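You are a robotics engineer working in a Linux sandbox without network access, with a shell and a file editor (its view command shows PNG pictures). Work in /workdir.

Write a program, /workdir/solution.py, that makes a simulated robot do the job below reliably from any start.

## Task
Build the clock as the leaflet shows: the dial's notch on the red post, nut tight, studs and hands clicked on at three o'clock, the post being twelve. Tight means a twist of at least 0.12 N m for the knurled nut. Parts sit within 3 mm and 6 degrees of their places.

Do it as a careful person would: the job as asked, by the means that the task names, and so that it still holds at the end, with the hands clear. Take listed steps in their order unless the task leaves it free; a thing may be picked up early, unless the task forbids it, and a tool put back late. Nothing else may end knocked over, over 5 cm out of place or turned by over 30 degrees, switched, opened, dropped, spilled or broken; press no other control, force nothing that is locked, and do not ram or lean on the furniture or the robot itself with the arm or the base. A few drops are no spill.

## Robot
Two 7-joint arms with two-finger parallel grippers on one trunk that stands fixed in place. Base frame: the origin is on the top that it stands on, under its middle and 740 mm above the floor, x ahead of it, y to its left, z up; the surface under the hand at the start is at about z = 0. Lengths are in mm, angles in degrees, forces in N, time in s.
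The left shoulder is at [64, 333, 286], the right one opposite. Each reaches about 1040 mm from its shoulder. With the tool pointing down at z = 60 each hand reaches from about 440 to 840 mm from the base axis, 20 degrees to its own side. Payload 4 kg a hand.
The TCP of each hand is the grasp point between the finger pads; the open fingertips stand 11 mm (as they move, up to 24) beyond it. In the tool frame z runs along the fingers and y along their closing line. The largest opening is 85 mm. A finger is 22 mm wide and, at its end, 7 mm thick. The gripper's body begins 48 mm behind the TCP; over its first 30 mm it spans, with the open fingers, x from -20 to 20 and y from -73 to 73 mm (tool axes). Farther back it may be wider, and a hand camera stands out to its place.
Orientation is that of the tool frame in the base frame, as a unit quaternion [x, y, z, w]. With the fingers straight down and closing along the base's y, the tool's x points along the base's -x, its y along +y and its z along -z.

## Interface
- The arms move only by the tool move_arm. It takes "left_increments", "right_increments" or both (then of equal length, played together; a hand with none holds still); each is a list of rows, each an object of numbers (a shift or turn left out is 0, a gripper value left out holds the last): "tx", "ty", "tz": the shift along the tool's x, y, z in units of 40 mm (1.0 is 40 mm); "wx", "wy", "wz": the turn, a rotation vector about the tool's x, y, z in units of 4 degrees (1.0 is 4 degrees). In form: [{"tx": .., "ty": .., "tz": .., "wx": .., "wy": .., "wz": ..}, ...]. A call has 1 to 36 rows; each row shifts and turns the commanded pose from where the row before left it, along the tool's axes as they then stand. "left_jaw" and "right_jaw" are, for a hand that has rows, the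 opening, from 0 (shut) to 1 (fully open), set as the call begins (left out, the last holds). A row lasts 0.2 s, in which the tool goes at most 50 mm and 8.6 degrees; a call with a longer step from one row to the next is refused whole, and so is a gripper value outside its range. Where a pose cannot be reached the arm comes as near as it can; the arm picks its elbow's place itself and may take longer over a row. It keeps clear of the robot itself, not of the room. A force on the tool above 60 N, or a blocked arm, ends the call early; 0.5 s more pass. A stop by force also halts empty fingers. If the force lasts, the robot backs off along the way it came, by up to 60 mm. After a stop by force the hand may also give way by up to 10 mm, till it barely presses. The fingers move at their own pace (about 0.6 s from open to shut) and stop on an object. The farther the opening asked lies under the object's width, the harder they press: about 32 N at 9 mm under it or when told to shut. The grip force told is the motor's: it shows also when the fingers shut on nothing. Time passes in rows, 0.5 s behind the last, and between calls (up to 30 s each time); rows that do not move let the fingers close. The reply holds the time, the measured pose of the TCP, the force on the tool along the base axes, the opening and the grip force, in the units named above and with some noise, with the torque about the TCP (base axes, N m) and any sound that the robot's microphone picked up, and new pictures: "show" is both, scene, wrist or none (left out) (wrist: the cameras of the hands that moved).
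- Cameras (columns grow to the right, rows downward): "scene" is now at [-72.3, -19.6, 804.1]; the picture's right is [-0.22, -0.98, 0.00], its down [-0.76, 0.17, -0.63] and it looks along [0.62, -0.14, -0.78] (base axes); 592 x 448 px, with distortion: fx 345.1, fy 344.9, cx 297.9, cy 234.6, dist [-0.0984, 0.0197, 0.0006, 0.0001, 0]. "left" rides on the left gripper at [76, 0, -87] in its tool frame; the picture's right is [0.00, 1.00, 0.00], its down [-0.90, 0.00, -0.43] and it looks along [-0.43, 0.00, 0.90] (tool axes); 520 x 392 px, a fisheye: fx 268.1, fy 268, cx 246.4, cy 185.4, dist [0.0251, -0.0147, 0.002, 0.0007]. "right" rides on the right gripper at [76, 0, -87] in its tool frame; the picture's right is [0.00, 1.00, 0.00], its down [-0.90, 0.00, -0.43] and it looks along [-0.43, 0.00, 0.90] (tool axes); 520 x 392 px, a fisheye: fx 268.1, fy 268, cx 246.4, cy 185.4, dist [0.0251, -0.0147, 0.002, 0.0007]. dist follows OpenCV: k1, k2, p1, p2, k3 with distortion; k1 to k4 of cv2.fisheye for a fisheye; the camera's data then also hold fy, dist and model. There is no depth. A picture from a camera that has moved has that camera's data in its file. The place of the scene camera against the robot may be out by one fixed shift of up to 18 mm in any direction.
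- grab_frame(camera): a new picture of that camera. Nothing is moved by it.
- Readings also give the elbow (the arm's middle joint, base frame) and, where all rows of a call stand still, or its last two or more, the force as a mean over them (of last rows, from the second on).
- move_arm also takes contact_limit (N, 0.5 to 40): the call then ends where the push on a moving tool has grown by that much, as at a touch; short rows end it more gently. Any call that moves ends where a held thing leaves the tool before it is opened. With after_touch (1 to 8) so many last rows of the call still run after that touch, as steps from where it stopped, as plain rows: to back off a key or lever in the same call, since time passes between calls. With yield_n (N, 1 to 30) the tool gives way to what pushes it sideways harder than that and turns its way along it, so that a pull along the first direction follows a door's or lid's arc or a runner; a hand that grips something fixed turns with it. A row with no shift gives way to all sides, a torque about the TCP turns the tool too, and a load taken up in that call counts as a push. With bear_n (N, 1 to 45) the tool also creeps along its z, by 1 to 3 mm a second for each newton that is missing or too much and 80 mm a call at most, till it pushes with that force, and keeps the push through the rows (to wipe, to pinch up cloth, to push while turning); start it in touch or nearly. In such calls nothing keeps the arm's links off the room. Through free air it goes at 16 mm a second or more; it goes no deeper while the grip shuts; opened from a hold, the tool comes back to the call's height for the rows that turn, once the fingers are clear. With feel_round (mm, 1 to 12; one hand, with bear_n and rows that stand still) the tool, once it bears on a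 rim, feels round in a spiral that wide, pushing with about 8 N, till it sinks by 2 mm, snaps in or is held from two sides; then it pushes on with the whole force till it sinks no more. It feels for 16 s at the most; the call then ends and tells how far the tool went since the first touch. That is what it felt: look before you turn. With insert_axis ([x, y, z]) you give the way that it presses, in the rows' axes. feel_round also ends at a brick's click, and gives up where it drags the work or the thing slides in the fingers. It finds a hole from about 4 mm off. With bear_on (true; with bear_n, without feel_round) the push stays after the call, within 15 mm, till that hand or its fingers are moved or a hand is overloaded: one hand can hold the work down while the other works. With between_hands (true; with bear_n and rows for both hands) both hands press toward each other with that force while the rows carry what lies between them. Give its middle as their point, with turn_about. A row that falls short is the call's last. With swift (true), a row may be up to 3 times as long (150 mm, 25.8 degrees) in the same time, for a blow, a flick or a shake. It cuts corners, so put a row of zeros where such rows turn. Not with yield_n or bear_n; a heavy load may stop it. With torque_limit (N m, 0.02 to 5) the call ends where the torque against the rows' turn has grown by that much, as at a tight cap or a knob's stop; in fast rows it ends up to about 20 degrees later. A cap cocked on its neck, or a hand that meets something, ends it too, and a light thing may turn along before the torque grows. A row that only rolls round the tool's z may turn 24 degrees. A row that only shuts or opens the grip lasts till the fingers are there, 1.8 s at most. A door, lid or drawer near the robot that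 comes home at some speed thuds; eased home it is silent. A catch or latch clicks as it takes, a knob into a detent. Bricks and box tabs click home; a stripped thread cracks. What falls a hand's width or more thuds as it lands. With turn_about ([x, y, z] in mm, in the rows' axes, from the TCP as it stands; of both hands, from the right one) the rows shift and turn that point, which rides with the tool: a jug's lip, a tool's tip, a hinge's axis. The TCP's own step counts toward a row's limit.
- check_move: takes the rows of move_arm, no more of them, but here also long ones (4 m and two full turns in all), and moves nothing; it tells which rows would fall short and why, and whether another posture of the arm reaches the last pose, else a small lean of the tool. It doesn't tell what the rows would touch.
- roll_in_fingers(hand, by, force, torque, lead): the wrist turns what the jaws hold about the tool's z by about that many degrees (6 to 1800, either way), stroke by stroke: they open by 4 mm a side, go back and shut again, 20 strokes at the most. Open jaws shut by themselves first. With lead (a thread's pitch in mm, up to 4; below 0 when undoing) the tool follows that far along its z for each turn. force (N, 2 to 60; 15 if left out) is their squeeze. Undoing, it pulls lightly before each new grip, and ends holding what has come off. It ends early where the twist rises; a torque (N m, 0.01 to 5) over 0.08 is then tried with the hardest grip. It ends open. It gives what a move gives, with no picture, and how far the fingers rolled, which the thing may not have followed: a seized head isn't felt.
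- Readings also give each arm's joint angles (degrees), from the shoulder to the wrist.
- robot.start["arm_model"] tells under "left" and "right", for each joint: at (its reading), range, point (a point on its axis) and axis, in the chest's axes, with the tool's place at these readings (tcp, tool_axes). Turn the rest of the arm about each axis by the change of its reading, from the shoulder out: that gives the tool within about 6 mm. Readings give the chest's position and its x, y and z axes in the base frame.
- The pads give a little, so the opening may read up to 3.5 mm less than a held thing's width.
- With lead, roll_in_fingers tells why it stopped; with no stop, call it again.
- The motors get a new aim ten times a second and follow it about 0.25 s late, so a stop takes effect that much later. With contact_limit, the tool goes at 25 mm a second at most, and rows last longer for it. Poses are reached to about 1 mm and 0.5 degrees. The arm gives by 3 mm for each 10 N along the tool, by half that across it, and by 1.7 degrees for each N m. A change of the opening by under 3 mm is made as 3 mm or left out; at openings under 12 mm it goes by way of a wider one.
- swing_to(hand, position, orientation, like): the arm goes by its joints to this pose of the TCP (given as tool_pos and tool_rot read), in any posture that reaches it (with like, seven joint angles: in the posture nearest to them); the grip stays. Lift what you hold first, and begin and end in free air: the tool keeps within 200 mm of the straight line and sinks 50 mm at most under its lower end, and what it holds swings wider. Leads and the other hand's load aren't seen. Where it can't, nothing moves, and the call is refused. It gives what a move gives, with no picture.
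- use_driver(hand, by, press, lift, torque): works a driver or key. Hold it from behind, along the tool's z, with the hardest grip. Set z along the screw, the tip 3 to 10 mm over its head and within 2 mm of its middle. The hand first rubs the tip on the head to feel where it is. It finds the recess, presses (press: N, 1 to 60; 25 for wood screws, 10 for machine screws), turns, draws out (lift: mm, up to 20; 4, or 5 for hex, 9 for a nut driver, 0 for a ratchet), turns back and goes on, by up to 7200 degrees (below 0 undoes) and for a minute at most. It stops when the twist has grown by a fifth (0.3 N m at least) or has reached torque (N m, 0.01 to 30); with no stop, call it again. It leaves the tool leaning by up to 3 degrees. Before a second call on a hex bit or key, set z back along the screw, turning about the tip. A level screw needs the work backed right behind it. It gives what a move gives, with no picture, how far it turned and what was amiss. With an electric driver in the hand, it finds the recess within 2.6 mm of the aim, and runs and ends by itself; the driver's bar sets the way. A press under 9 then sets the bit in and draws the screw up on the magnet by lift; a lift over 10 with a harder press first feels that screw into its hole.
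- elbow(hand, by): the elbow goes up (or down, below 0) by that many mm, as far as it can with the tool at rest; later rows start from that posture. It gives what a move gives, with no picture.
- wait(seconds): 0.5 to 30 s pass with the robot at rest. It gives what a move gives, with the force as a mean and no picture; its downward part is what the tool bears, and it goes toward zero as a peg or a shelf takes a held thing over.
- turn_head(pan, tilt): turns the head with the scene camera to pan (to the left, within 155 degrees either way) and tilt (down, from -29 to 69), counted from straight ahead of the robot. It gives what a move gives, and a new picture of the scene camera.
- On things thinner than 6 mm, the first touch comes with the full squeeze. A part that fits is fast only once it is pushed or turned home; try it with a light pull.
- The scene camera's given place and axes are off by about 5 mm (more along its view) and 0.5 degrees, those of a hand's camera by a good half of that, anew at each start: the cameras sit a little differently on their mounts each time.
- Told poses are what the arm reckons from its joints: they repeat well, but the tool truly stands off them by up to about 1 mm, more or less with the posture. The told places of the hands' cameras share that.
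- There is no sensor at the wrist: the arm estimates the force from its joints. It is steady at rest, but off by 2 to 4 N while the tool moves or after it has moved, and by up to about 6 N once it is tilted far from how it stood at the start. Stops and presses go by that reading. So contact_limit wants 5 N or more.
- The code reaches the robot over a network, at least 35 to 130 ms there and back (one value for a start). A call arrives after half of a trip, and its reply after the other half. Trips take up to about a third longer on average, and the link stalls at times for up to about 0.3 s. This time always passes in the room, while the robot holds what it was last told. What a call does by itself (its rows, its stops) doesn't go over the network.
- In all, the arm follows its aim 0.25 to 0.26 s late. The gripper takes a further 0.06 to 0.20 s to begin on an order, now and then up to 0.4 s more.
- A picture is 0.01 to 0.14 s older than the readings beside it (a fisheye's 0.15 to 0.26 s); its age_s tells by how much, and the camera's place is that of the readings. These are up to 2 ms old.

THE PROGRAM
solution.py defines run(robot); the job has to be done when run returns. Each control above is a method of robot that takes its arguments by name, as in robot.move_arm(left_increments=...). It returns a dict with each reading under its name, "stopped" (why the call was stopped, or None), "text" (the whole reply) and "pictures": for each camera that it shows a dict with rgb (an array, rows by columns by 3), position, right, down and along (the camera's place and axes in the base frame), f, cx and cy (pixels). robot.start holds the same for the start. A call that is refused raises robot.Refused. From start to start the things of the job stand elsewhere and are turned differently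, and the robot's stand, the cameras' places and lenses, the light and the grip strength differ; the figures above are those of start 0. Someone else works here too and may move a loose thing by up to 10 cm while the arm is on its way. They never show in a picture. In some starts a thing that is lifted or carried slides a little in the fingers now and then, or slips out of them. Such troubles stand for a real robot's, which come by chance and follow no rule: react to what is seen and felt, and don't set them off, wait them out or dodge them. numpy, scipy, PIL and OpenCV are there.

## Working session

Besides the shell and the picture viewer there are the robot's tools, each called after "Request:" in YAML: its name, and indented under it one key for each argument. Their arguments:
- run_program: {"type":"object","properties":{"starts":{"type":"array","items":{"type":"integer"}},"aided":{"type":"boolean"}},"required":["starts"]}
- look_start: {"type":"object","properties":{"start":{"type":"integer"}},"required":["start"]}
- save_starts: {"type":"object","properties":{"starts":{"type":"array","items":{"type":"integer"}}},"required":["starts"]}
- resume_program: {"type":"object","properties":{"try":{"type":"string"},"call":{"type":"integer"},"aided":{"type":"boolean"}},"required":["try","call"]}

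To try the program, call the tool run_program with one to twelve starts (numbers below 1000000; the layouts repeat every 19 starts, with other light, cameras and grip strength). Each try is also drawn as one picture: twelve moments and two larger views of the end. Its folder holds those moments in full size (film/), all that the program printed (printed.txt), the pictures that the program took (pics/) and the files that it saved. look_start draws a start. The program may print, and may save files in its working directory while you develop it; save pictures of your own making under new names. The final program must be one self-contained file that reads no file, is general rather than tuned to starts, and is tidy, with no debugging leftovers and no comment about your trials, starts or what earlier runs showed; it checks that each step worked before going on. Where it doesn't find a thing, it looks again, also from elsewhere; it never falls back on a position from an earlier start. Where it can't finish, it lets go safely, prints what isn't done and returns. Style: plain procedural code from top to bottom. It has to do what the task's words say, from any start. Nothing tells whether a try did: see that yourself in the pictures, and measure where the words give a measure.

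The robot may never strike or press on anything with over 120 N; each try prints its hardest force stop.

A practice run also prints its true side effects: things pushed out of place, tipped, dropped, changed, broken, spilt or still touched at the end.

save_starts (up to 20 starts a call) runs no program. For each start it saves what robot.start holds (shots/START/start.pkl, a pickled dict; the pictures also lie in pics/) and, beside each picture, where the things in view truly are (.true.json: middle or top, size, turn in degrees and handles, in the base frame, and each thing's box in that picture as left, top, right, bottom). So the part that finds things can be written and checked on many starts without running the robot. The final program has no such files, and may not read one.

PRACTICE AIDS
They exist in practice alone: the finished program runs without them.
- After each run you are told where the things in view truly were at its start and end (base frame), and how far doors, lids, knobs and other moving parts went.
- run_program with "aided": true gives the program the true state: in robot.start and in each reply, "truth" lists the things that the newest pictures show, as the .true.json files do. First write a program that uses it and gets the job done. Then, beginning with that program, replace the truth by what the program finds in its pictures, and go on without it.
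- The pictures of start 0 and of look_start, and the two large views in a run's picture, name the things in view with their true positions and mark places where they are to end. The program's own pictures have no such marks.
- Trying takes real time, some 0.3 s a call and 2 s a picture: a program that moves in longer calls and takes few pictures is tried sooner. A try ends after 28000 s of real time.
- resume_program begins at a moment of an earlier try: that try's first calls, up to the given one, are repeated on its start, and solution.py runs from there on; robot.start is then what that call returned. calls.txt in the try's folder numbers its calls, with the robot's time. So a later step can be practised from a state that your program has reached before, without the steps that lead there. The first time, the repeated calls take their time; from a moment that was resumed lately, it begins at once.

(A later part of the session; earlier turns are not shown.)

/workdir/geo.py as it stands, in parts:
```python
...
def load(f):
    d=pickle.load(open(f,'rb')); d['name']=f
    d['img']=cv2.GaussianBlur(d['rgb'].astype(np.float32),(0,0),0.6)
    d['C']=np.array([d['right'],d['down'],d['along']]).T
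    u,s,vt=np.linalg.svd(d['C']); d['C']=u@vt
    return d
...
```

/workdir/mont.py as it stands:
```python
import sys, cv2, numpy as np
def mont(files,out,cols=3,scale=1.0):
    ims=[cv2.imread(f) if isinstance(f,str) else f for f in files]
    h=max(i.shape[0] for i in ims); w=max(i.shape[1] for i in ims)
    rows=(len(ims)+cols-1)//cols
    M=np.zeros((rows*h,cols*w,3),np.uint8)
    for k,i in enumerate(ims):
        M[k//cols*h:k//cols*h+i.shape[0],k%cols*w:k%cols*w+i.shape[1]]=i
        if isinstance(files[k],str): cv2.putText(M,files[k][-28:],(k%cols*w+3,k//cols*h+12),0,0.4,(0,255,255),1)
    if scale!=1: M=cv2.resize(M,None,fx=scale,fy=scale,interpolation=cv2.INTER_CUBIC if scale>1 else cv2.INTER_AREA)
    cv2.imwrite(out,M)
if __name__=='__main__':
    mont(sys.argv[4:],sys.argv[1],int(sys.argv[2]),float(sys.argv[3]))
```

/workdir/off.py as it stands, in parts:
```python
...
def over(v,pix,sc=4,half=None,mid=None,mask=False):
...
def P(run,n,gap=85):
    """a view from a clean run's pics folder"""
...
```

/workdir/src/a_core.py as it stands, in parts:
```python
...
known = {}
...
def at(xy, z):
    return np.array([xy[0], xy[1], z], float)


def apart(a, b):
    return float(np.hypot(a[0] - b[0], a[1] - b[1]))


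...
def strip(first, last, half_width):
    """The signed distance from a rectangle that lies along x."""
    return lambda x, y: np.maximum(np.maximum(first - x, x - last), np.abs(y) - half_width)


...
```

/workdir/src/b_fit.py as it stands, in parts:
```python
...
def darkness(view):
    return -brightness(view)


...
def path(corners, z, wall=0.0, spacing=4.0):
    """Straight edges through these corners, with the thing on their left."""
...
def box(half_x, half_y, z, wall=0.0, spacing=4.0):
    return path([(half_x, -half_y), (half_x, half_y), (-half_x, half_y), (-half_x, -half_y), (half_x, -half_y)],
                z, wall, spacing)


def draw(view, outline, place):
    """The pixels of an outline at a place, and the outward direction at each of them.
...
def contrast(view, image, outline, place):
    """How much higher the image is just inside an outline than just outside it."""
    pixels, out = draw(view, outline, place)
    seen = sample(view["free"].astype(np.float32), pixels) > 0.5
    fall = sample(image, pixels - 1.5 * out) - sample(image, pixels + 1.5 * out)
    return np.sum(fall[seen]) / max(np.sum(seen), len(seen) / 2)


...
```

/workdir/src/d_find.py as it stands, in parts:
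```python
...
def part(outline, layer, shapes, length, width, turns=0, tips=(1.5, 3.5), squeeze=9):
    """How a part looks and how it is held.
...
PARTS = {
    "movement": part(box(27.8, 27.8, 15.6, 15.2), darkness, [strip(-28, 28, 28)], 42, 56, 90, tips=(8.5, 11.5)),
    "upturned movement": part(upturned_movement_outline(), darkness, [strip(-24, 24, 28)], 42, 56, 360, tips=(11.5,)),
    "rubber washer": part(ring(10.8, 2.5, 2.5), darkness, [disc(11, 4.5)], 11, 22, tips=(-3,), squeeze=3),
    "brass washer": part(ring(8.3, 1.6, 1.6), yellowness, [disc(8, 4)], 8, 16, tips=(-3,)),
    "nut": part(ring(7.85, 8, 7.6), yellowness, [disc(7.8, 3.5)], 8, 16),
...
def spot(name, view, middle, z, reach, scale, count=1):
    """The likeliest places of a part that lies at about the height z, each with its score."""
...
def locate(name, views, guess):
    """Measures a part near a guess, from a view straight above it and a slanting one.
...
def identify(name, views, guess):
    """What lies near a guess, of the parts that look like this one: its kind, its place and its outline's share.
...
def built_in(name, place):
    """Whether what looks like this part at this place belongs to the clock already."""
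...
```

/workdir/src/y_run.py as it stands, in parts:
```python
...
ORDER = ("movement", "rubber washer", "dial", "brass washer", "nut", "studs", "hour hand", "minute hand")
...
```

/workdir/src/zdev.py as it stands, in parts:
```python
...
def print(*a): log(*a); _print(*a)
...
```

View /workdir/v/m1.png

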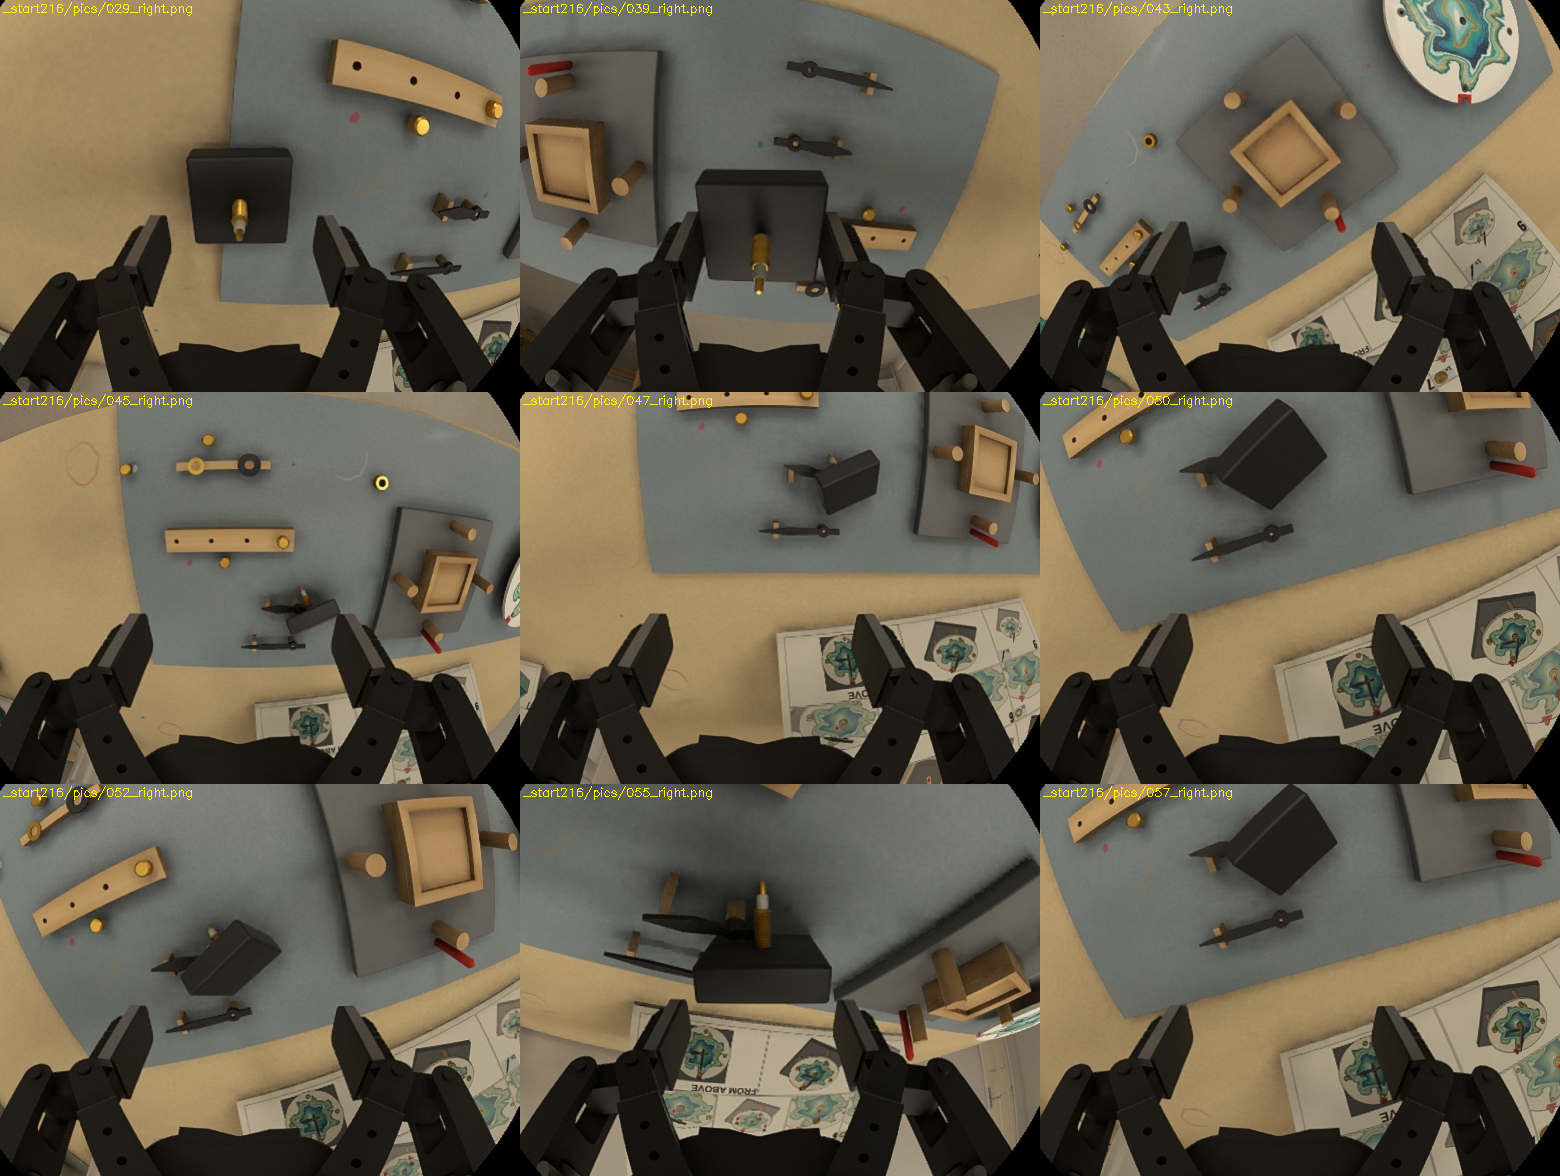

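```bash
cd /workdir && cat dr.py; P=runs/075_start209/pics; ls $P/*.png | tail -32 | tr '\n' ' '; tail -75 runs/075_start209/calls.txt | tr '\n' ';'
```

```text
RNG=np.random.RandomState()
_lay=lay_dial
LEFT=[3]
def lay_dial(dial, way):
    if not LEFT[0]: return _lay(dial,way)
    LEFT[0]-=1
    def carrying(middle, z, way, tilt):
        return at(middle, z) - pinching(way, tilt) @ [0, -3, DIAL_RADIUS - PINCH_DEPTH + tip_reach(6)], pinching(way, tilt)
    jig = known["jig"]
    final = way + wrap(jig[3] - dial[3])
    f=RNG.uniform(0.22,0.55) if LEFT[0]==1 else RNG.uniform(0.22,1.0)
    a=carrying(dial, TRAVEL_Z, way, 20); b=carrying(jig, TRAVEL_Z, final, 8)
    def mix(f): return a[0]+(b[0]-a[0])*f, a[1]@turn(turn_vector(a[1].T@b[1])*f)
    arrive([a, mix(max(f-0.15,0))], step=20, swing=4, still=0)
    follow("right",[mix(f)], step=12, swing=4, still=3, jaw=70)
    log('DROP f %.2f'%f)
    arrive([(known["aim"]["right"][0] + 80 * UP-30*heading(way), known["aim"]["right"][1])])
    arrive([(at(jig, 190) - 60 * heading(final), downward(final - 90))], jaw=85)
    return True
def run(robot):
    begin(robot,STATE)
    RNG.seed(int(abs(robot.start['right_tool_pos'][0]*10)))
    import traceback
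    if STATE is not None: LEFT[0]=2
    try:
        if STATE is None: survey(); mark('survey')
        for name, step in STEPS[:3]:
            if name in known['fitted']: continue
            step(); known["fitted"].append(name); mark(name.replace(' ','_'))
        print('dial on')
    except Trouble as trouble:
        print('Stopped',trouble,'drops left',LEFT)
    except Exception:
        print(traceback.format_exc()[-900:])
    withdraw()
runs/075_start209/pics/441_right.png runs/075_start209/pics/443_right.png runs/075_start209/pics/445_right.png runs/075_start209/pics/447_right.png runs/075_start209/pics/449_right.png runs/075_start209/pics/451_right.png runs/075_start209/pics/453_right.png runs/075_start209/pics/455_right.png runs/075_start209/pics/457_right.png runs/075_start209/pics/460_right.png runs/075_start209/pics/462_right.png runs/075_start209/pics/464_right.png runs/075_start209/pics/466_right.png runs/075_start209/pics/468_right.png runs/075_start209/pics/470_right.png runs/075_start209/pics/472_right.png runs/075_start209/pics/474_right.png runs/075_start209/pics/476_right.png runs/075_start209/pics/478_right.png runs/075_start209/pics/480_right.png runs/075_start209/pics/483_right.png runs/075_start209/pics/485_right.png runs/075_start209/pics/487_right.png runs/075_start209/pics/489_right.png runs/075_start209/pics/491_right.png runs/075_start209/pics/493_right.png runs/075_start209/pics/495_right.png runs/075_start209/pics/497_right.png runs/075_start209/pics/499_right.png runs/075_start209/pics/501_right.png runs/075_start209/pics/503_right.png runs/075_start209/pics/505_right.png 387 721.6 s move_arm;388 722.8 s move_arm;389 724.6 s move_arm;390 726.2 s move_arm;391 730.1 s move_arm;392 732.0 s move_arm;393 732.1 s grab_frame;394 735.2 s move_arm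;395 735.3 s grab_frame;396 736.7 s move_arm;397 736.9 s grab_frame;398 741.7 s move_arm;399 741.8 s grab_frame;400 743.3 s move_arm;401 743.4 s grab_frame;402 748.5 s move_arm;403 748.7 s grab_frame;404 752.6 s move_arm;405 752.7 s grab_frame;406 754.2 s move_arm;407 754.3 s grab_frame;408 759.1 s move_arm;409 759.2 s grab_frame;410 760.6 s move_arm;411 760.8 s grab_frame;412 765.9 s move_arm;413 766.0 s grab_frame;414 770.0 s move_arm;415 770.1 s grab_frame;416 771.5 s move_arm;417 771.7 s grab_frame;418 777.0 s move_arm;419 777.2 s grab_frame;420 778.6 s move_arm;421 778.7 s grab_frame;422 783.8 s move_arm;423 783.9 s grab_frame;424 787.7 s move_arm;425 787.9 s grab_frame;426 789.3 s move_arm;427 789.4 s grab_frame;428 794.9 s move_arm;429 795.0 s grab_frame;430 799.2 s move_arm;431 799.4 s grab_frame;432 802.9 s move_arm;433 803.0 s grab_frame;434 804.4 s move_arm;435 804.5 s grab_frame;436 810.8 s move_arm;437 811.0 s grab_frame;438 814.8 s move_arm;439 814.9 s grab_frame;440 816.4 s move_arm;441 816.5 s grab_frame;442 821.3 s move_arm;443 821.4 s grab_frame;444 822.9 s move_arm;445 823.0 s grab_frame;446 827.6 s move_arm;447 827.7 s grab_frame;448 831.8 s move_arm;449 832.0 s grab_frame;450 833.4 s move_arm;451 833.5 s grab_frame;452 838.1 s move_arm;453 838.2 s grab_frame;454 839.6 s move_arm;455 839.7 s grab_frame;456 844.1 s move_arm;457 844.2 s grab_frame;458 845.6 s move_arm;459 845.8 s grab_frame;460 849.3 s move_arm;461 852.0 s move_arm;
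```

```bash
cd /workdir && ls runs/075_start209/pics/*.png | wc -l; ls runs/075_start209/pics/*.png | tail -45 | head -14 | tr '\n' ' '; sed -n 370,393p runs/075_start209/calls.txt | tr '\n' ';'; ls *.py | tr '\n' ' '
```

```text
120
runs/075_start209/pics/387_right.png runs/075_start209/pics/389_right.png runs/075_start209/pics/391_right.png runs/075_start209/pics/399_right.png runs/075_start209/pics/401_right.png runs/075_start209/pics/407_right.png runs/075_start209/pics/420_right.png runs/075_start209/pics/422_right.png runs/075_start209/pics/424_right.png runs/075_start209/pics/426_right.png runs/075_start209/pics/428_right.png runs/075_start209/pics/437_right.png runs/075_start209/pics/439_right.png runs/075_start209/pics/441_right.png 370 697.2 s move_arm;371 698.3 s move_arm;372 699.3 s move_arm;373 700.3 s move_arm;374 701.3 s move_arm;375 702.9 s move_arm;376 704.4 s move_arm;377 704.5 s grab_frame;378 706.8 s move_arm;379 706.9 s grab_frame;380 711.0 s move_arm;381 711.1 s grab_frame;382 712.6 s move_arm;383 712.7 s grab_frame;384 719.4 s move_arm;385 719.6 s grab_frame;386 720.4 s move_arm;387 721.6 s move_arm;388 722.8 s move_arm;389 724.6 s move_arm;390 726.2 s move_arm;391 730.1 s move_arm;392 732.0 s move_arm;393 732.1 s grab_frame;b1.py build.py d1.py d2.py d3.py d4.py d5.py dd.py dr.py drop.py e1.py e10.py e11.py e12.py e2.py e3.py e4.py e5.py e6.py e7.py e8.py e9.py ed.py el.py final.py full.py geo.py h1.py h2.py h3.py h4.py hs.py hs2.py ih.py ih2.py jumps.py k1.py kin.py lg4.py lib0.py m1.py m2.py m3.py m4.py m5.py mont.py mv.py off.py p1.py p2.py probe.py s1.py s10.py s11.py s12.py s2.py s3.py s4.py s5.py s6.py s7.py s8.py s9.py sol_038.py sol_053.py sol_069.py sol_074.py solution.py st.py sv.py t1.py t2.py t3.py t4.py t5.py t6.py x1.py x2.py x3.py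 x4.py x5.py y1.py y2.py z.py z2.py 
```

```bash
cd /workdir && P=runs/075_start209/pics; python mont.py v/m1.png 3 1 $P/437_right.png $P/439_right.png $P/441_right.png $P/443_right.png $P/445_right.png $P/447_right.png; cat drop.py; cat off.py | head -60; cat hs.py | head -40
```

```text
_bo=bring_over
RNG=np.random.RandomState()
DROPS={}
def bring_over(grip, seat, ways):
    if DROPS.get(grip['kind']):
        how=DROPS[grip['kind']].pop(0)
        here,jig=pose()[0],known['jig']; far=apart(here,jig); d=heading(angle_of(here-jig[:3])) if far>100 else heading(known['board'][3])
        if how=='low' and far>175: p=at(jig,here[2])+d*RNG.uniform(170,far)
        elif how=='dial': p=at(jig,125)+d*RNG.uniform(25,70)
        elif how=='mid': p=at(jig,125)+d*RNG.uniform(90,160)
        else: p=at(jig,RNG.uniform(80,125))+d*min(far,170)
        moving=how!='high' and apart(here,p)>50
        travel(p+moving*45*d, yaw_of(pose()[1]), grip['lean'], height=p[2])
        move(p-moving*15*d,step=16,jaw=PARTS[grip['kind']]['width']+10,still=2); known['lost']=pose()[0]
        look(); T=tru({'movement':'clock movement','nut':'knurled nut','stud':'hour stud'}.get(grip['kind'],grip['kind']))
        T=min(T,key=lambda t:apart(t['centre'],p)) if T else None
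        log('DROP',grip['kind'],how,T and (np.round(to_local(known['board'],T['centre'])),T['centre'],T['tilt']))
        return None
    return _bo(grip, seat, ways)
def run(robot):
    begin(robot,STATE)
    RNG.seed(int(abs(robot.start['right_tool_pos'][0]*10)))
    DROPS.update({k:list(v) for k,v in PLAN.items()})
    import traceback
    try:
        if STATE is None: survey(); mark('survey')
        for name, step in STEPS[:LAST]:
            if name in known['fitted']: continue
            step(); known["fitted"].append(name); mark(name.replace(' ','_'))
        print('all done')
    except Trouble as trouble:
        print("Stopped:", trouble, known['fitted'])
    except Exception:
        print(traceback.format_exc()[-900:])
    withdraw()
"""offline helpers: load the program's source and saved views"""
import pickle,glob,sys,cv2,numpy as np,time
np.set_printoptions(linewidth=200,suppress=True,precision=2)
for _f in sorted(glob.glob('/workdir/src/[a-y]_*.py')): exec(compile(open(_f).read(),_f,'exec'))
from mont import mont
known['mount']={c:np.zeros(6) for c in ('left','right','scene')}
def R(run): return run if '/' in run else glob.glob(f'/workdir/runs/{run}')[0]
def V(run,i,use=False):
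    v=pickle.load(open(f'{R(run)}/v{i:03d}.pkl','rb'))
    v["image"]=cv2.GaussianBlur(np.asarray(v["rgb"],np.float32),(0,0),0.6); v["free"]=np.ones(v["image"].shape[:2],np.uint8)
    if use:
        known.update(v['known'])
        if isinstance(known.get('landmark',[0])[0],str): known['landmark']=globals()[known['landmark'][0]],known['landmark'][1]
    if v['camera']!='scene': mask_gripper(v)
    return v
def TR(run):
    T={}
    for t in pickle.load(open(R(run)+'/truth.pkl','rb')).values(): T.setdefault(t['name'],[]).append(t)
    return T
def over(v,pix,sc=4,half=None,mid=None,mask=False):
    pix=np.concatenate(pix) if isinstance(pix,list) else pix
    im=v['rgb'][:,:,::-1].copy()
    if mask: im[v['free']==0]=im[v['free']==0]//2+np.array([40,0,0],np.uint8)
    mid=(pix.min(0)+pix.max(0))/2 if mid is None else np.array(mid,float)
    half=int((pix.max(0)-pix.min(0)).max()/2+8) if half is None else half
    o=np.round(mid).astype(int)-half
    im=cv2.warpAffine(im,np.array([[sc,0,-o[0]*sc],[0,sc,-o[1]*sc]],float),(int(2*half*sc),int(2*half*sc)),flags=cv2.INTER_CUBIC)
    for u in (pix-o)*sc: cv2.circle(im,(int(round(u[0])),int(round(u[1]))),1,(0,255,0),-1)
    return im
RUNS=['006_start1','006_start12']+['007_start%d'%s for s in (4,7,13,14,15,18)]
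def log(*a): pass
known['fitted']=[]
def true_offset(p): return np.zeros(3)
import json
from PIL import Image
def P(run,n,gap=85):
    """a view from a clean run's pics folder"""
    d=json.load(open(f'{R(run)}/pics/{n:03d}_right.json')); d['rgb']=np.array(Image.open(f'{R(run)}/pics/{n:03d}_right.png').convert('RGB'))
    d['position']=np.array(d['position'])
    ax=Rotation.from_matrix(np.array([d['right'],d['down'],d['along']],float).T).as_matrix()
    cam=Rotation.from_matrix(np.array([[0,1,0],[-0.9,0,-0.43],[-0.43,0,0.9]]).T).as_matrix()
    rot=ax@cam.T
    v=dict(d,camera='right',axes=ax,tool=(d['position']-rot@CAMERA,rot),gap=gap)
    v["image"]=cv2.GaussianBlur(np.asarray(v["rgb"],np.float32),(0,0),0.6); v["free"]=np.ones(v["image"].shape[:2],np.uint8); mask_gripper(v)
    return v
import re,glob,sys
for R in sorted(glob.glob('runs/04[4-9]_*')+glob.glob('runs/05*')):
    try: T={int(l.split(':')[0][4:]):l for l in open(R+'/truth.txt')}
    except Exception: continue
    n=0
    for l in open(R+'/log.txt'):
        m=re.search(r'\] pic (\d+)',l)
        if m: n=int(m.group(1))
        m=re.match(r'  found (\w+ hand) \[(.*)\] ([\d.]+)',l)
        if m:
            p=[float(x) for x in m.group(2).split()]
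            t=re.search(m.group(1)+r' \[(.*?)\] y(\S+) t(\d+)',T.get(n,''))
            if t and not 14<p[2]<20: print(R[5:],n,m.group(1)[:4],'z %.1f pitch %.1f yaw %.0f share %.2f'%(p[2],p[5],p[3],float(m.group(3))),'| true z',t.group(1).split()[-1],'y',t.group(2),'tilt',t.group(3))
```

View /workdir/v/m1.png

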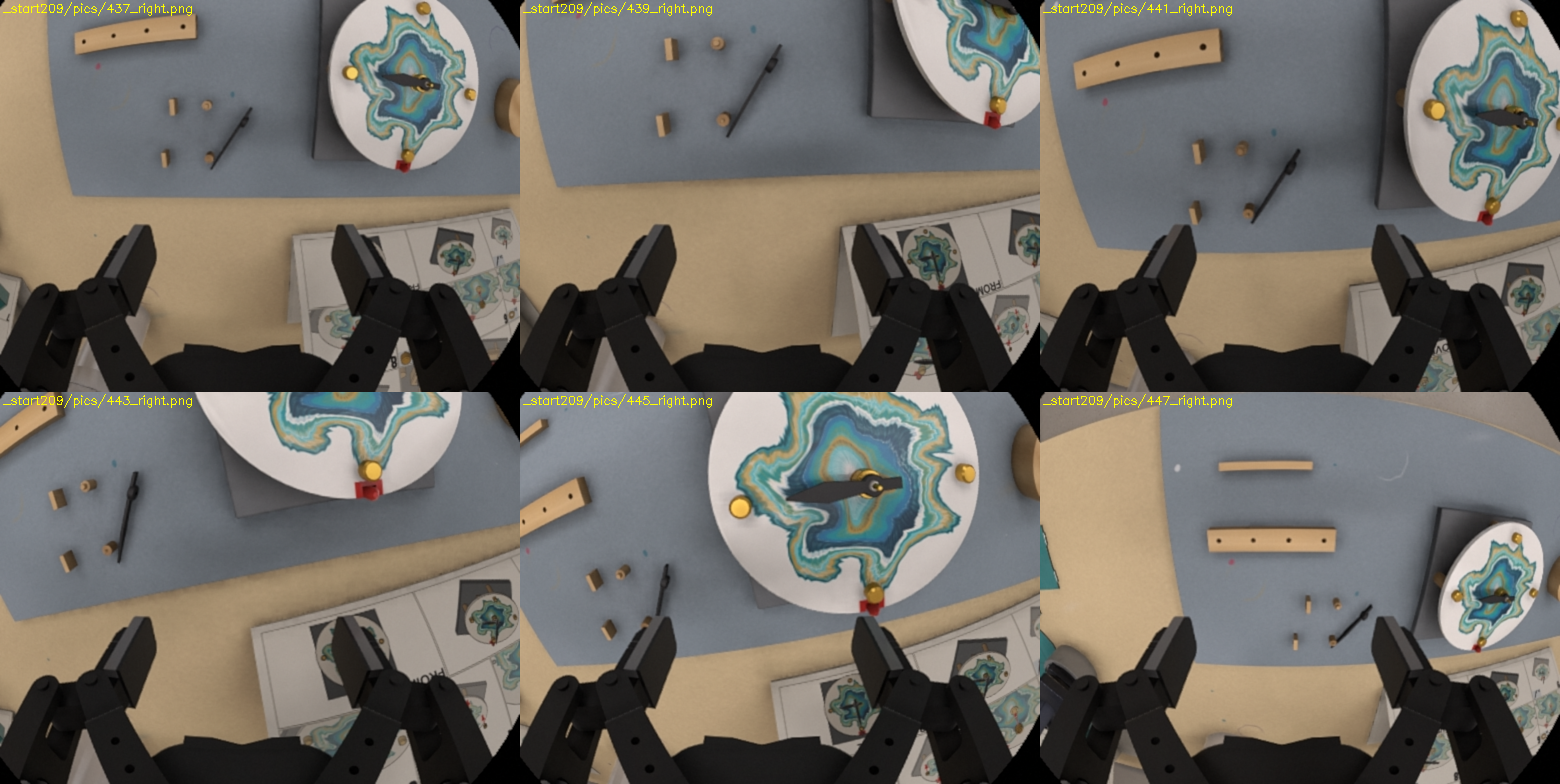

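```bash
cd /workdir && cat > o1.py <<'E'
from off import *
st=pickle.load(open('runs/076_start209/state_survey.pkl','rb'))
known.update(st); known['fitted']=list(ORDER[:7]); known['studded']=[0,90,180,270]; known['missed']=[]
import os
ns=sorted(int(f[-13:-10]) for f in glob.glob('runs/075_start209/pics/*_right.png'))
ns=[n for n in ns if n>=437]
vs={n:P('075_start209',n) for n in ns}
for a,b in zip(ns,ns[1:]):
    A,B=vs[a],vs[b]
    if A['tool'][0][2]<150 and B['tool'][0][2]<150 and abs(apart(A['tool'][0],B['tool'][0])-76)<4:
        g=at(B['tool'][0],10)
        kind,place,share=identify('minute hand',[A,B],g)
        sc=spot('minute hand',A,place,place[2],5,1)[0][1]
        print(a,b,g,kind,place,round(share,2),round(sc,3),built_in('minute hand',place))
E
python o1.py
```

```text
439 441 [ 436.98 -247.96   10.  ] minute hand [ 387.97 -260.32   -7.7     7.1     0.    -13.87] 0.28 0.098 False
443 445 [ 502.66 -310.97   10.  ] minute hand [ 494.74 -344.05  -16.13   85.83    0.      0.89] 0.18 0.114 False
449 451 [ 406.88 -256.03   10.  ] hour hand [ 411.17 -259.42   -6.41   14.46    0.    -11.87] 0.33 0.087 False
453 455 [ 575.9 -218.2   10. ] minute hand [ 617.81 -244.     39.88  340.58    0.    -29.66] 0.26 0.133 False
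460 462 [ 514.3  -319.82   10.  ] hour hand [ 555.67 -297.9    50.04  212.82    0.     -4.24] 0.3 0.068 False
464 466 [ 395.1  -254.48   10.  ] minute hand [ 392.26 -262.33    4.87   11.55    0.     -4.79] 0.41 0.101 False
470 472 [440.67 -94.62  10.  ] minute hand [435.13 -90.25  11.48 133.66   0.    -0.39] 0.26 0.08 False
478 480 [466.17 -47.68  10.  ] minute hand [461.21 -42.56  11.15 313.69   0.     0.61] 0.26 0.089 False
485 487 [ 606.24 -413.51   10.  ] hour hand [ 621.93 -401.55    2.28   21.21    0.      4.58] 0.21 0.121 False
489 491 [ 594.34 -218.2    10.  ] hour hand [ 598.66 -232.8    -2.32  326.44    0.      0.22] 0.24 0.089 False
495 497 [ 398.48 -262.67   10.  ] minute hand [ 393.53 -258.83   -0.76    7.47    0.      7.86] 0.29 0.107 False
499 501 [ 543.82 -281.38   10.  ] hour hand [ 539.83 -289.18   11.46   69.31    0.     30.18] 0.24 0.07 False
503 505 [ 584.5  -356.96   10.  ] minute hand [ 596.11 -357.94   17.54   34.08    0.    -18.11] 0.3 0.094 False
```

```bash
cd /workdir && cat > o2.py <<'E'
from off import *
st=pickle.load(open('runs/076_start209/state_survey.pkl','rb'))
known.update(st); known['fitted']=list(ORDER[:7]); known['studded']=[0,90,180,270]; known['missed']=[]
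PARTS['standing minute hand']=part(np.vstack([path([(-22*s,-s),(22*s,-s)],9.5,7,2) for s in (1,-1)]),darkness,[strip(-25,25,1.5)],42,12,180)
ns=sorted(int(f[-13:-10]) for f in glob.glob('runs/075_start209/pics/*_right.png'))
ns=[n for n in ns if n>=437]
vs={n:P('075_start209',n) for n in ns}
ims=[]
for a,b in zip(ns,ns[1:]):
    A,B=vs[a],vs[b]
    if A['tool'][0][2]<150 and B['tool'][0][2]<150 and abs(apart(A['tool'][0],B['tool'][0])-76)<4:
        g=at(B['tool'][0],6)
        k='standing minute hand'
        place,share=locate(k,[A,B],g)
        sc=spot(k,A,place,place[2],5,1)[0][1]
        print(a,b,g,place,round(share,2),round(sc,3))
        if share>0.45:
            for v in (A,B): ims.append(cv2.resize(over(v,draw(v,PARTS[k]['outline'],place)[0],half=70),(380,380)))
cv2.imwrite('v/m1.png',np.vstack([np.hstack((ims+[ims[0]*0]*3)[i:i+4]) for i in range(0,len(ims),4)]))
E
python o2.py
```

```text
439 441 [ 436.98 -247.96    6.  ] [ 429.32 -252.78    5.08   11.8     0.     -3.96] 0.83 0.102
443 445 [ 502.66 -310.97    6.  ] [ 500.47 -311.67   19.     81.8     0.      0.  ] 0.18 0.118
449 451 [ 406.88 -256.03    6.  ] [ 399.51 -258.87    3.56   11.58    0.     -3.87] 0.95 0.102
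453 455 [ 575.9 -218.2    6. ] [ 566.77 -228.16   11.63   45.55    0.     -8.37] 0.33 0.044
460 462 [ 514.3  -319.82    6.  ] [ 521.6  -329.62   -9.72  108.14    0.     -4.78] 0.23 0.076
464 466 [ 395.1  -254.48    6.  ] [ 399.17 -258.89    2.8    11.68    0.     -6.17] 0.92 0.097
470 472 [440.67 -94.62   6.  ] [428.45 -86.85   7.3  134.34   0.    -0.44] 0.84 0.08
478 480 [466.17 -47.68   6.  ] [463.8  -42.03  11.9  134.45   0.     0.27] 0.53 0.082
485 487 [ 606.24 -413.51    6.  ] [ 612.01 -404.52   21.91   22.08    0.     -0.48] 0.31 0.113
489 491 [ 594.34 -218.2     6.  ] [ 603.46 -224.5     7.93  134.55    0.     -1.67] 0.52 0.037
495 497 [ 398.48 -262.67    6.  ] [ 400.29 -258.8     4.23   11.3     0.     -4.64] 0.95 0.1
499 501 [ 543.82 -281.38    6.  ] [ 542.93 -274.28   25.34   62.      0.     12.76] 0.19 0.086
503 505 [ 584.5  -356.96    6.  ] [ 576.29 -364.14   12.62    3.98    0.     -3.07] 0.19 0.109
```

View /workdir/v/m1.png

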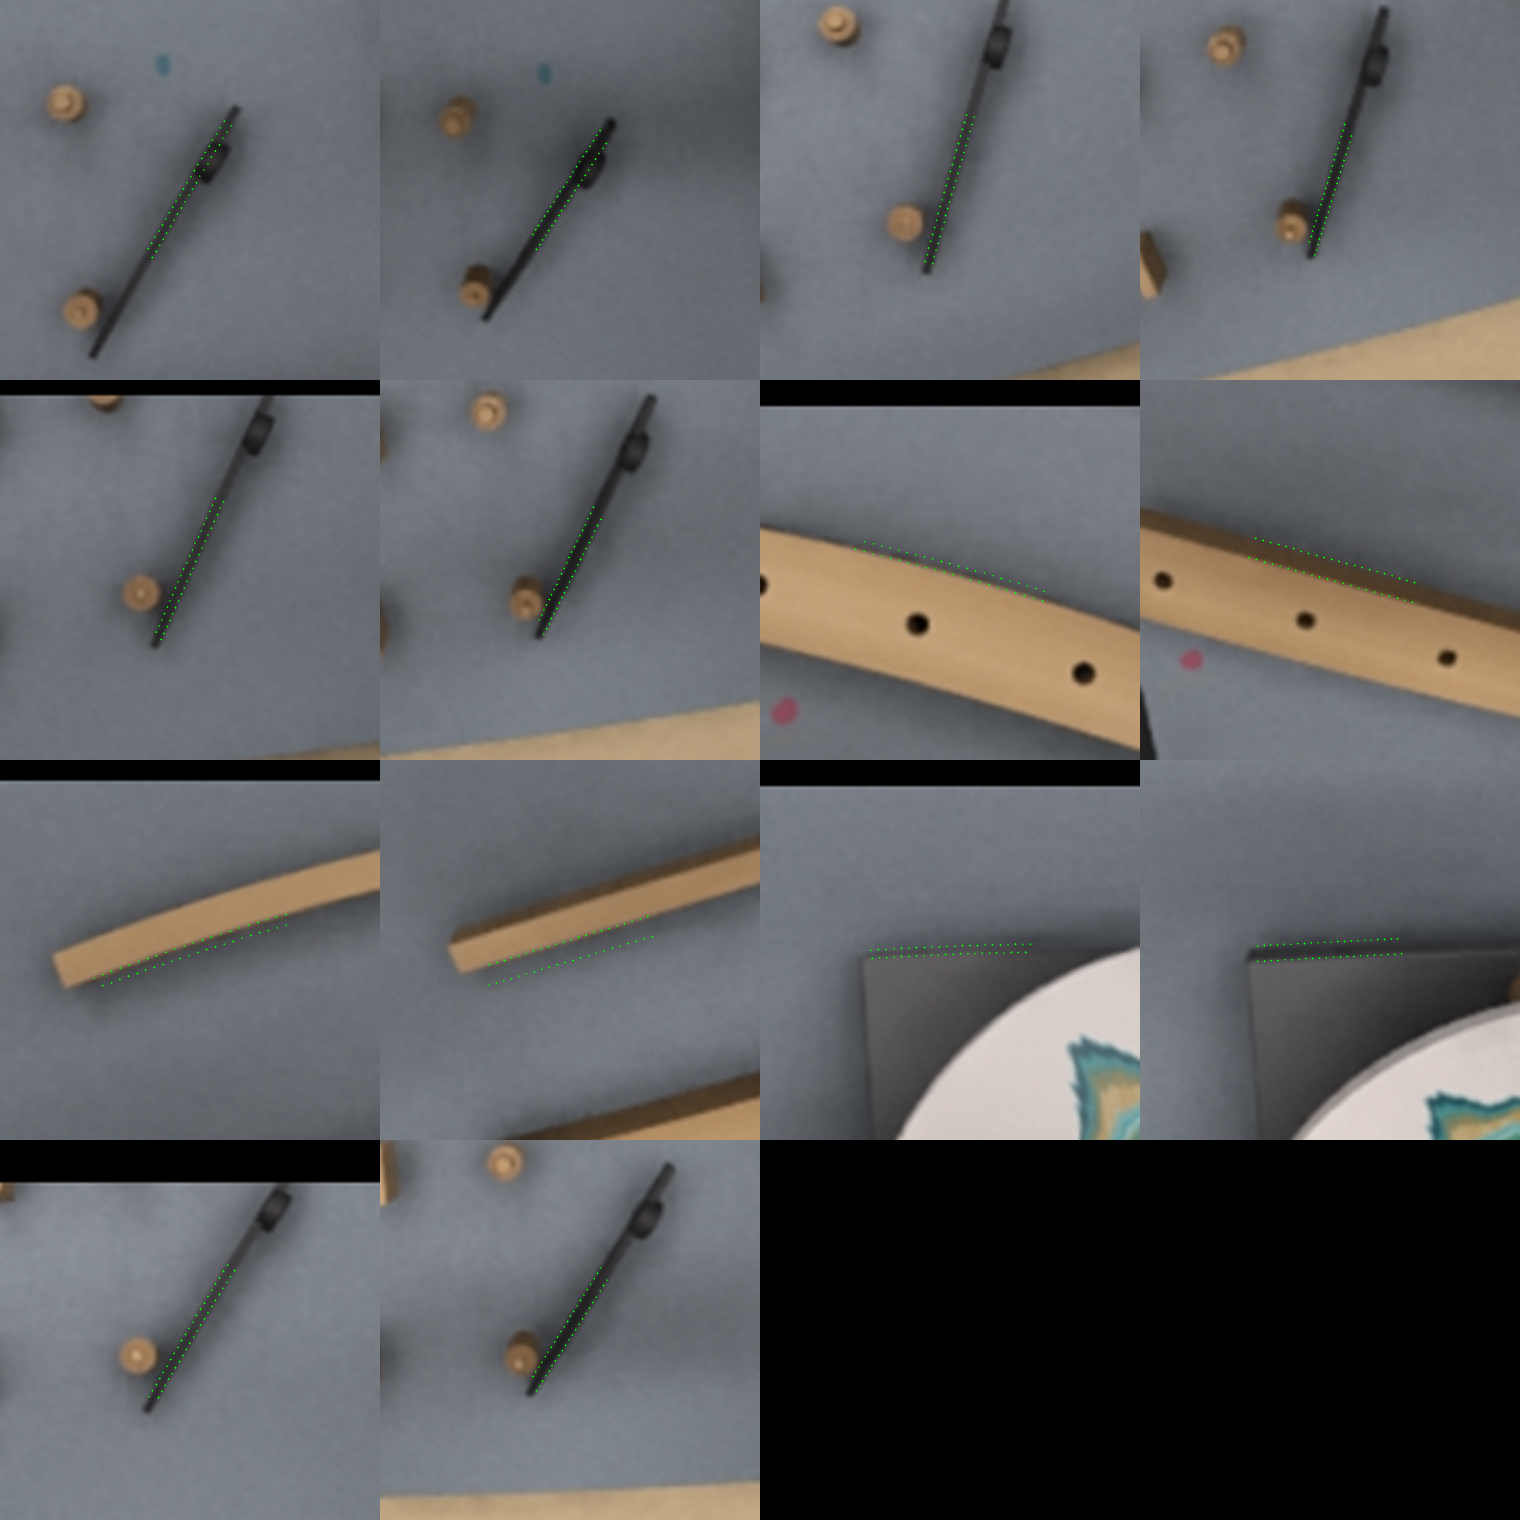

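```bash
cd /workdir && cat > o2.py <<'E'
from off import *
st=pickle.load(open('runs/076_start209/state_survey.pkl','rb'))
known.update(st); known['fitted']=list(ORDER[:7]); known['studded']=[0,90,180,270]; known['missed']=[]
PARTS['standing minute hand']=part(np.vstack([path([(-22*s,-s),(22*s,-s)],9.5,7,2) for s in (1,-1)]),darkness,[strip(-25,25,1.5)],42,12,180)
ns=sorted(int(f[-13:-10]) for f in glob.glob('runs/075_start209/pics/*_right.png'))
ns=[n for n in ns if n>=437]
vs={n:P('075_start209',n) for n in ns}
ims=[]
for a,b in zip(ns,ns[1:]):
    A,B=vs[a],vs[b]
    if A['tool'][0][2]<150 and B['tool'][0][2]<150 and abs(apart(A['tool'][0],B['tool'][0])-76)<4:
        g=at(B['tool'][0],6)
        k='standing minute hand'
        place,share=locate(k,[A,B],g)
        print(a,b,place,round(share,2),np.array([contrast(v,darkness(v),side,place) for v in (A,B) for side in np.split(PARTS[k]['outline'],2)])*100)
E
python o2.py; sed -n 1,200p src/f_dial.py | grep -n "^def " 
```

```text
439 441 [ 429.32 -252.78    5.08   11.8     0.     -3.96] 0.83 [ 5.58 12.86 12.98 17.2 ]
443 445 [ 500.47 -311.67   19.     81.8     0.      0.  ] 0.18 [28.06 -0.36  0.39 -0.29]
449 451 [ 399.51 -258.87    3.56   11.58    0.     -3.87] 0.95 [11.26  9.36 17.28 12.26]
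453 455 [ 566.77 -228.16   11.63   45.55    0.     -8.37] 0.33 [4.02 2.12 1.95 3.25]
460 462 [ 521.6  -329.62   -9.72  108.14    0.     -4.78] 0.23 [4.1  9.51 1.65 5.05]
464 466 [ 399.17 -258.89    2.8    11.68    0.     -6.17] 0.92 [11.08  7.89 18.75 14.57]
470 472 [428.45 -86.85   7.3  134.34   0.    -0.44] 0.84 [ 3.99 16.92  4.08 17.14]
478 480 [463.8  -42.03  11.9  134.45   0.     0.27] 0.53 [16.78  2.22 12.45  3.12]
485 487 [ 612.01 -404.52   21.91   22.08    0.     -0.48] 0.31 [ 0.19 22.05 -0.14 23.57]
489 491 [ 603.46 -224.5     7.93  134.55    0.     -1.67] 0.52 [ 2.36  3.42  6.9  12.08]
495 497 [ 400.29 -258.8     4.23   11.3     0.     -4.64] 0.95 [10.65  9.35 18.07 14.62]
499 501 [ 542.93 -274.28   25.34   62.      0.     12.76] 0.19 [ 2.66 10.91  1.78 -2.07]
503 505 [ 576.29 -364.14   12.62    3.98    0.     -3.07] 0.19 [15.17 -1.37  0.7   3.97]
9:def notch_way(view, dial):
15:def sight_dial():
30:def find_dial():
49:def spin_dial(middle, top, angle, yaw, lean):
66:def pinching(way, tilt):
72:def wedge_gap(angle):
77:def dial_axes(dial, way):
85:def rim_pose(dial, way, lifted, wedge=40):
93:def pinch_way(dial):
104:def pinch_of_fallen(dial):
126:def lift_dial(dial, way, wedge=40):
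142:def holding_dial():
146:def leave_dial(dial, way):
158:def return_dial():
172:def drag_dial(dial, home):
186:def recover_dial():
```

```bash
cd /workdir && cat > o3.py <<'E'
from off import *
st=pickle.load(open('runs/076_start216/state_survey.pkl','rb'))
known.update(st); known['missed']=[]
PARTS['standing movement']=part(box(7.8,27.8,55.6,55.2),darkness,[strip(-10,10,28)],42,56,180,tips=(25,))
ns=sorted(int(f[-13:-10]) for f in glob.glob('runs/075_start216/pics/*_right.png'))
ns=[n for n in ns if n>=47]
vs={n:P('075_start216',n) for n in ns}
ims=[]
for a,b in zip(ns,ns[1:]):
    A,B=vs[a],vs[b]
    if A['tool'][0][2]<150 and B['tool'][0][2]<150 and abs(apart(A['tool'][0],B['tool'][0])-76)<4:
        g=at(B['tool'][0],6)
        r=[]
        for k in ('movement','upturned movement','standing movement'):
            place,share=locate(k,[A,B],g); r.append((k,place,share))
        print(a,b,g,*[(p,round(s,2)) for k,p,s in r])
        if len(ims)<8:
          for k,place,_ in r[1:]:
            for v in (A,B): ims.append(cv2.resize(over(v,draw(v,PARTS[k]['outline'],place)[0],half=90),(380,380)))
cv2.imwrite('v/m1.png',np.vstack([np.hstack((ims+[ims[0]*0]*3)[i:i+4]) for i in range(0,len(ims),4)]))
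E
python o3.py
```

```text
50 52 [ 567.92 -360.89    6.  ] (array([ 559.29, -361.83,   14.49,   71.54,   -0.3 ,  -49.13]), 0.49) (array([ 560.63, -357.04,    4.76,  251.77,   -0.22,    1.75]), 0.86) (array([ 574.83, -364.93,    1.82,  172.97,  -16.97,    1.51]), 0.19)
55 57 [ 493.3  -391.03    6.  ] (array([ 523.23, -410.56,   13.96,   63.18,   -4.79,   10.08]), 0.24) (array([ 494.23, -381.74,   20.06,  227.69,    8.51,   -4.74]), 0.34) (array([ 491.84, -388.97,   14.73,  150.68,  -12.6 ,    7.3 ]), 0.19)
57 59 [ 561.77 -357.03    6.  ] (array([ 558.89, -363.39,   13.19,   71.41,    0.99,  -46.43]), 0.4) (array([ 560.69, -357.44,    4.69,  251.8 ,   -0.77,    1.87]), 0.83) (array([ 574.48, -364.74,   -5.07,  171.67,  -11.28,    5.25]), 0.17)
62 64 [ 493.82 -390.54    6.  ] (array([ 516.96, -406.46,    2.62,   69.31,    0.94,    1.61]), 0.24) (array([ 492.25, -381.86,   19.49,  402.76,    0.72,   -6.56]), 0.2) (array([ 491.52, -390.13,   16.52,  148.44,   -8.57,    6.17]), 0.31)
64 66 [ 561.38 -356.17    6.  ] (array([ 564.55, -350.19,   17.52,   67.8 ,    6.45,  -28.24]), 0.36) (array([ 560.8 , -357.29,    4.31,  251.64,    0.05,    1.79]), 0.84) (array([ 575.07, -364.16,   -7.71,  169.21,  -12.27,   13.9 ]), 0.17)
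69 71 [ 494.17 -390.95    6.  ] (array([ 512.79, -417.3 ,   -1.9 ,   60.97,    4.01,    2.  ]), 0.29) (array([ 496.39, -387.19,   20.37,  402.17,    1.98,   -4.02]), 0.18) (array([ 469.51, -416.98,   -5.83,  150.48,  -16.21,    8.69]), 0.19)
71 73 [ 560.86 -356.38    6.  ] (array([ 565.45, -349.43,   16.62,   66.23,    8.2 ,  -22.94]), 0.34) (array([ 560.73, -357.27,    4.2 ,  251.81,   -0.55,    1.65]), 0.85) (array([ 574.43, -364.59,   -6.27,  171.13,   -9.41,    0.34]), 0.16)
76 78 [ 493.54 -391.51    6.  ] (array([ 523.04, -410.14,   14.22,   63.36,   -4.74,    8.97]), 0.24) (array([ 493.4 , -383.66,   20.58,  402.55,    1.53,   -5.25]), 0.18) (array([ 468.65, -418.27,   -6.96,  150.5 ,  -16.56,    6.68]), 0.17)
78 80 [ 561.38 -356.6     6.  ] (array([ 559.19, -362.02,   13.49,   71.47,    0.39,  -49.3 ]), 0.49) (array([ 560.72, -357.26,    4.25,  251.8 ,   -0.33,    1.67]), 0.91) (array([ 574.7 , -365.45,   -3.67,  169.32,  -13.11,    0.53]), 0.14)
83 85 [ 493.51 -391.19    6.  ] (array([ 518.69, -416.48,   11.  ,   64.35,   -4.96,   11.31]), 0.25) (array([ 494.26, -387.56,   18.35,  217.97,    9.54,   -3.25]), 0.18) (array([ 491.96, -389.82,   16.68,  148.39,   -9.14,    6.07]), 0.27)
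85 87 [ 561.83 -356.82    6.  ] (array([ 564.99, -350.37,   17.84,   67.37,    7.23,  -28.12]), 0.43) (array([ 560.74, -357.18,    4.93,  251.74,   -0.85,    1.97]), 0.67) (array([ 575.01, -364.56,   -4.85,  169.57,  -13.82,   12.93]), 0.14)
90 92 [ 494.14 -391.22    6.  ] (array([ 515.03, -415.54,    3.64,   59.21,    4.75,   -9.26]), 0.31) (array([ 491.15, -384.36,   16.96,  216.78,    9.59,   -1.98]), 0.17) (array([ 470.45, -417.58,   -5.64,  146.7 ,  -16.86,    6.14]), 0.29)
92 94 [ 561.71 -356.34    6.  ] (array([ 565.02, -350.35,   16.84,   67.33,    7.27,  -27.38]), 0.39) (array([ 560.76, -357.21,    4.79,  251.7 ,   -0.57,    1.84]), 0.75) (array([ 574.62, -364.58,   -6.11,  170.11,  -13.64,   12.92]), 0.16)
97 99 [ 493.45 -390.5     6.  ] (array([ 518.15, -416.54,    9.58,   65.43,   -5.75,   16.06]), 0.25) (array([ 495.75, -389.99,   18.14,  218.6 ,   11.17,   -2.66]), 0.2) (array([ 471.78, -416.46,   -3.13,  147.69,  -13.88,    7.21]), 0.27)
99 101 [ 561.92 -356.51    6.  ] (array([ 559.3 , -362.64,   13.19,   71.6 ,    0.36,  -48.07]), 0.47) (array([ 560.85, -357.3 ,    4.19,  251.84,   -0.57,    1.67]), 0.88) (array([ 575.12, -365.29,   -3.25,  171.99,   -9.67,    4.11]), 0.19)
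104 106 [ 494.37 -391.19    6.  ] (array([ 518.77, -416.19,   10.98,   64.98,   -5.1 ,   11.2 ]), 0.24) (array([ 491.62, -385.32,   22.57,  402.9 ,    1.16,    6.62]), 0.19) (array([ 470.68, -417.5 ,   -5.62,  146.11,  -16.99,    6.16]), 0.31)
106 108 [ 562.03 -355.68    6.  ] (array([ 565.18, -350.  ,   15.46,   67.15,    7.02,  -24.72]), 0.35) (array([ 560.91, -357.12,    4.28,  251.79,   -0.14,    1.74]), 0.79) (array([ 574.19, -364.79,   -5.76,  170.67,  -12.69,   -0.49]), 0.17)
```

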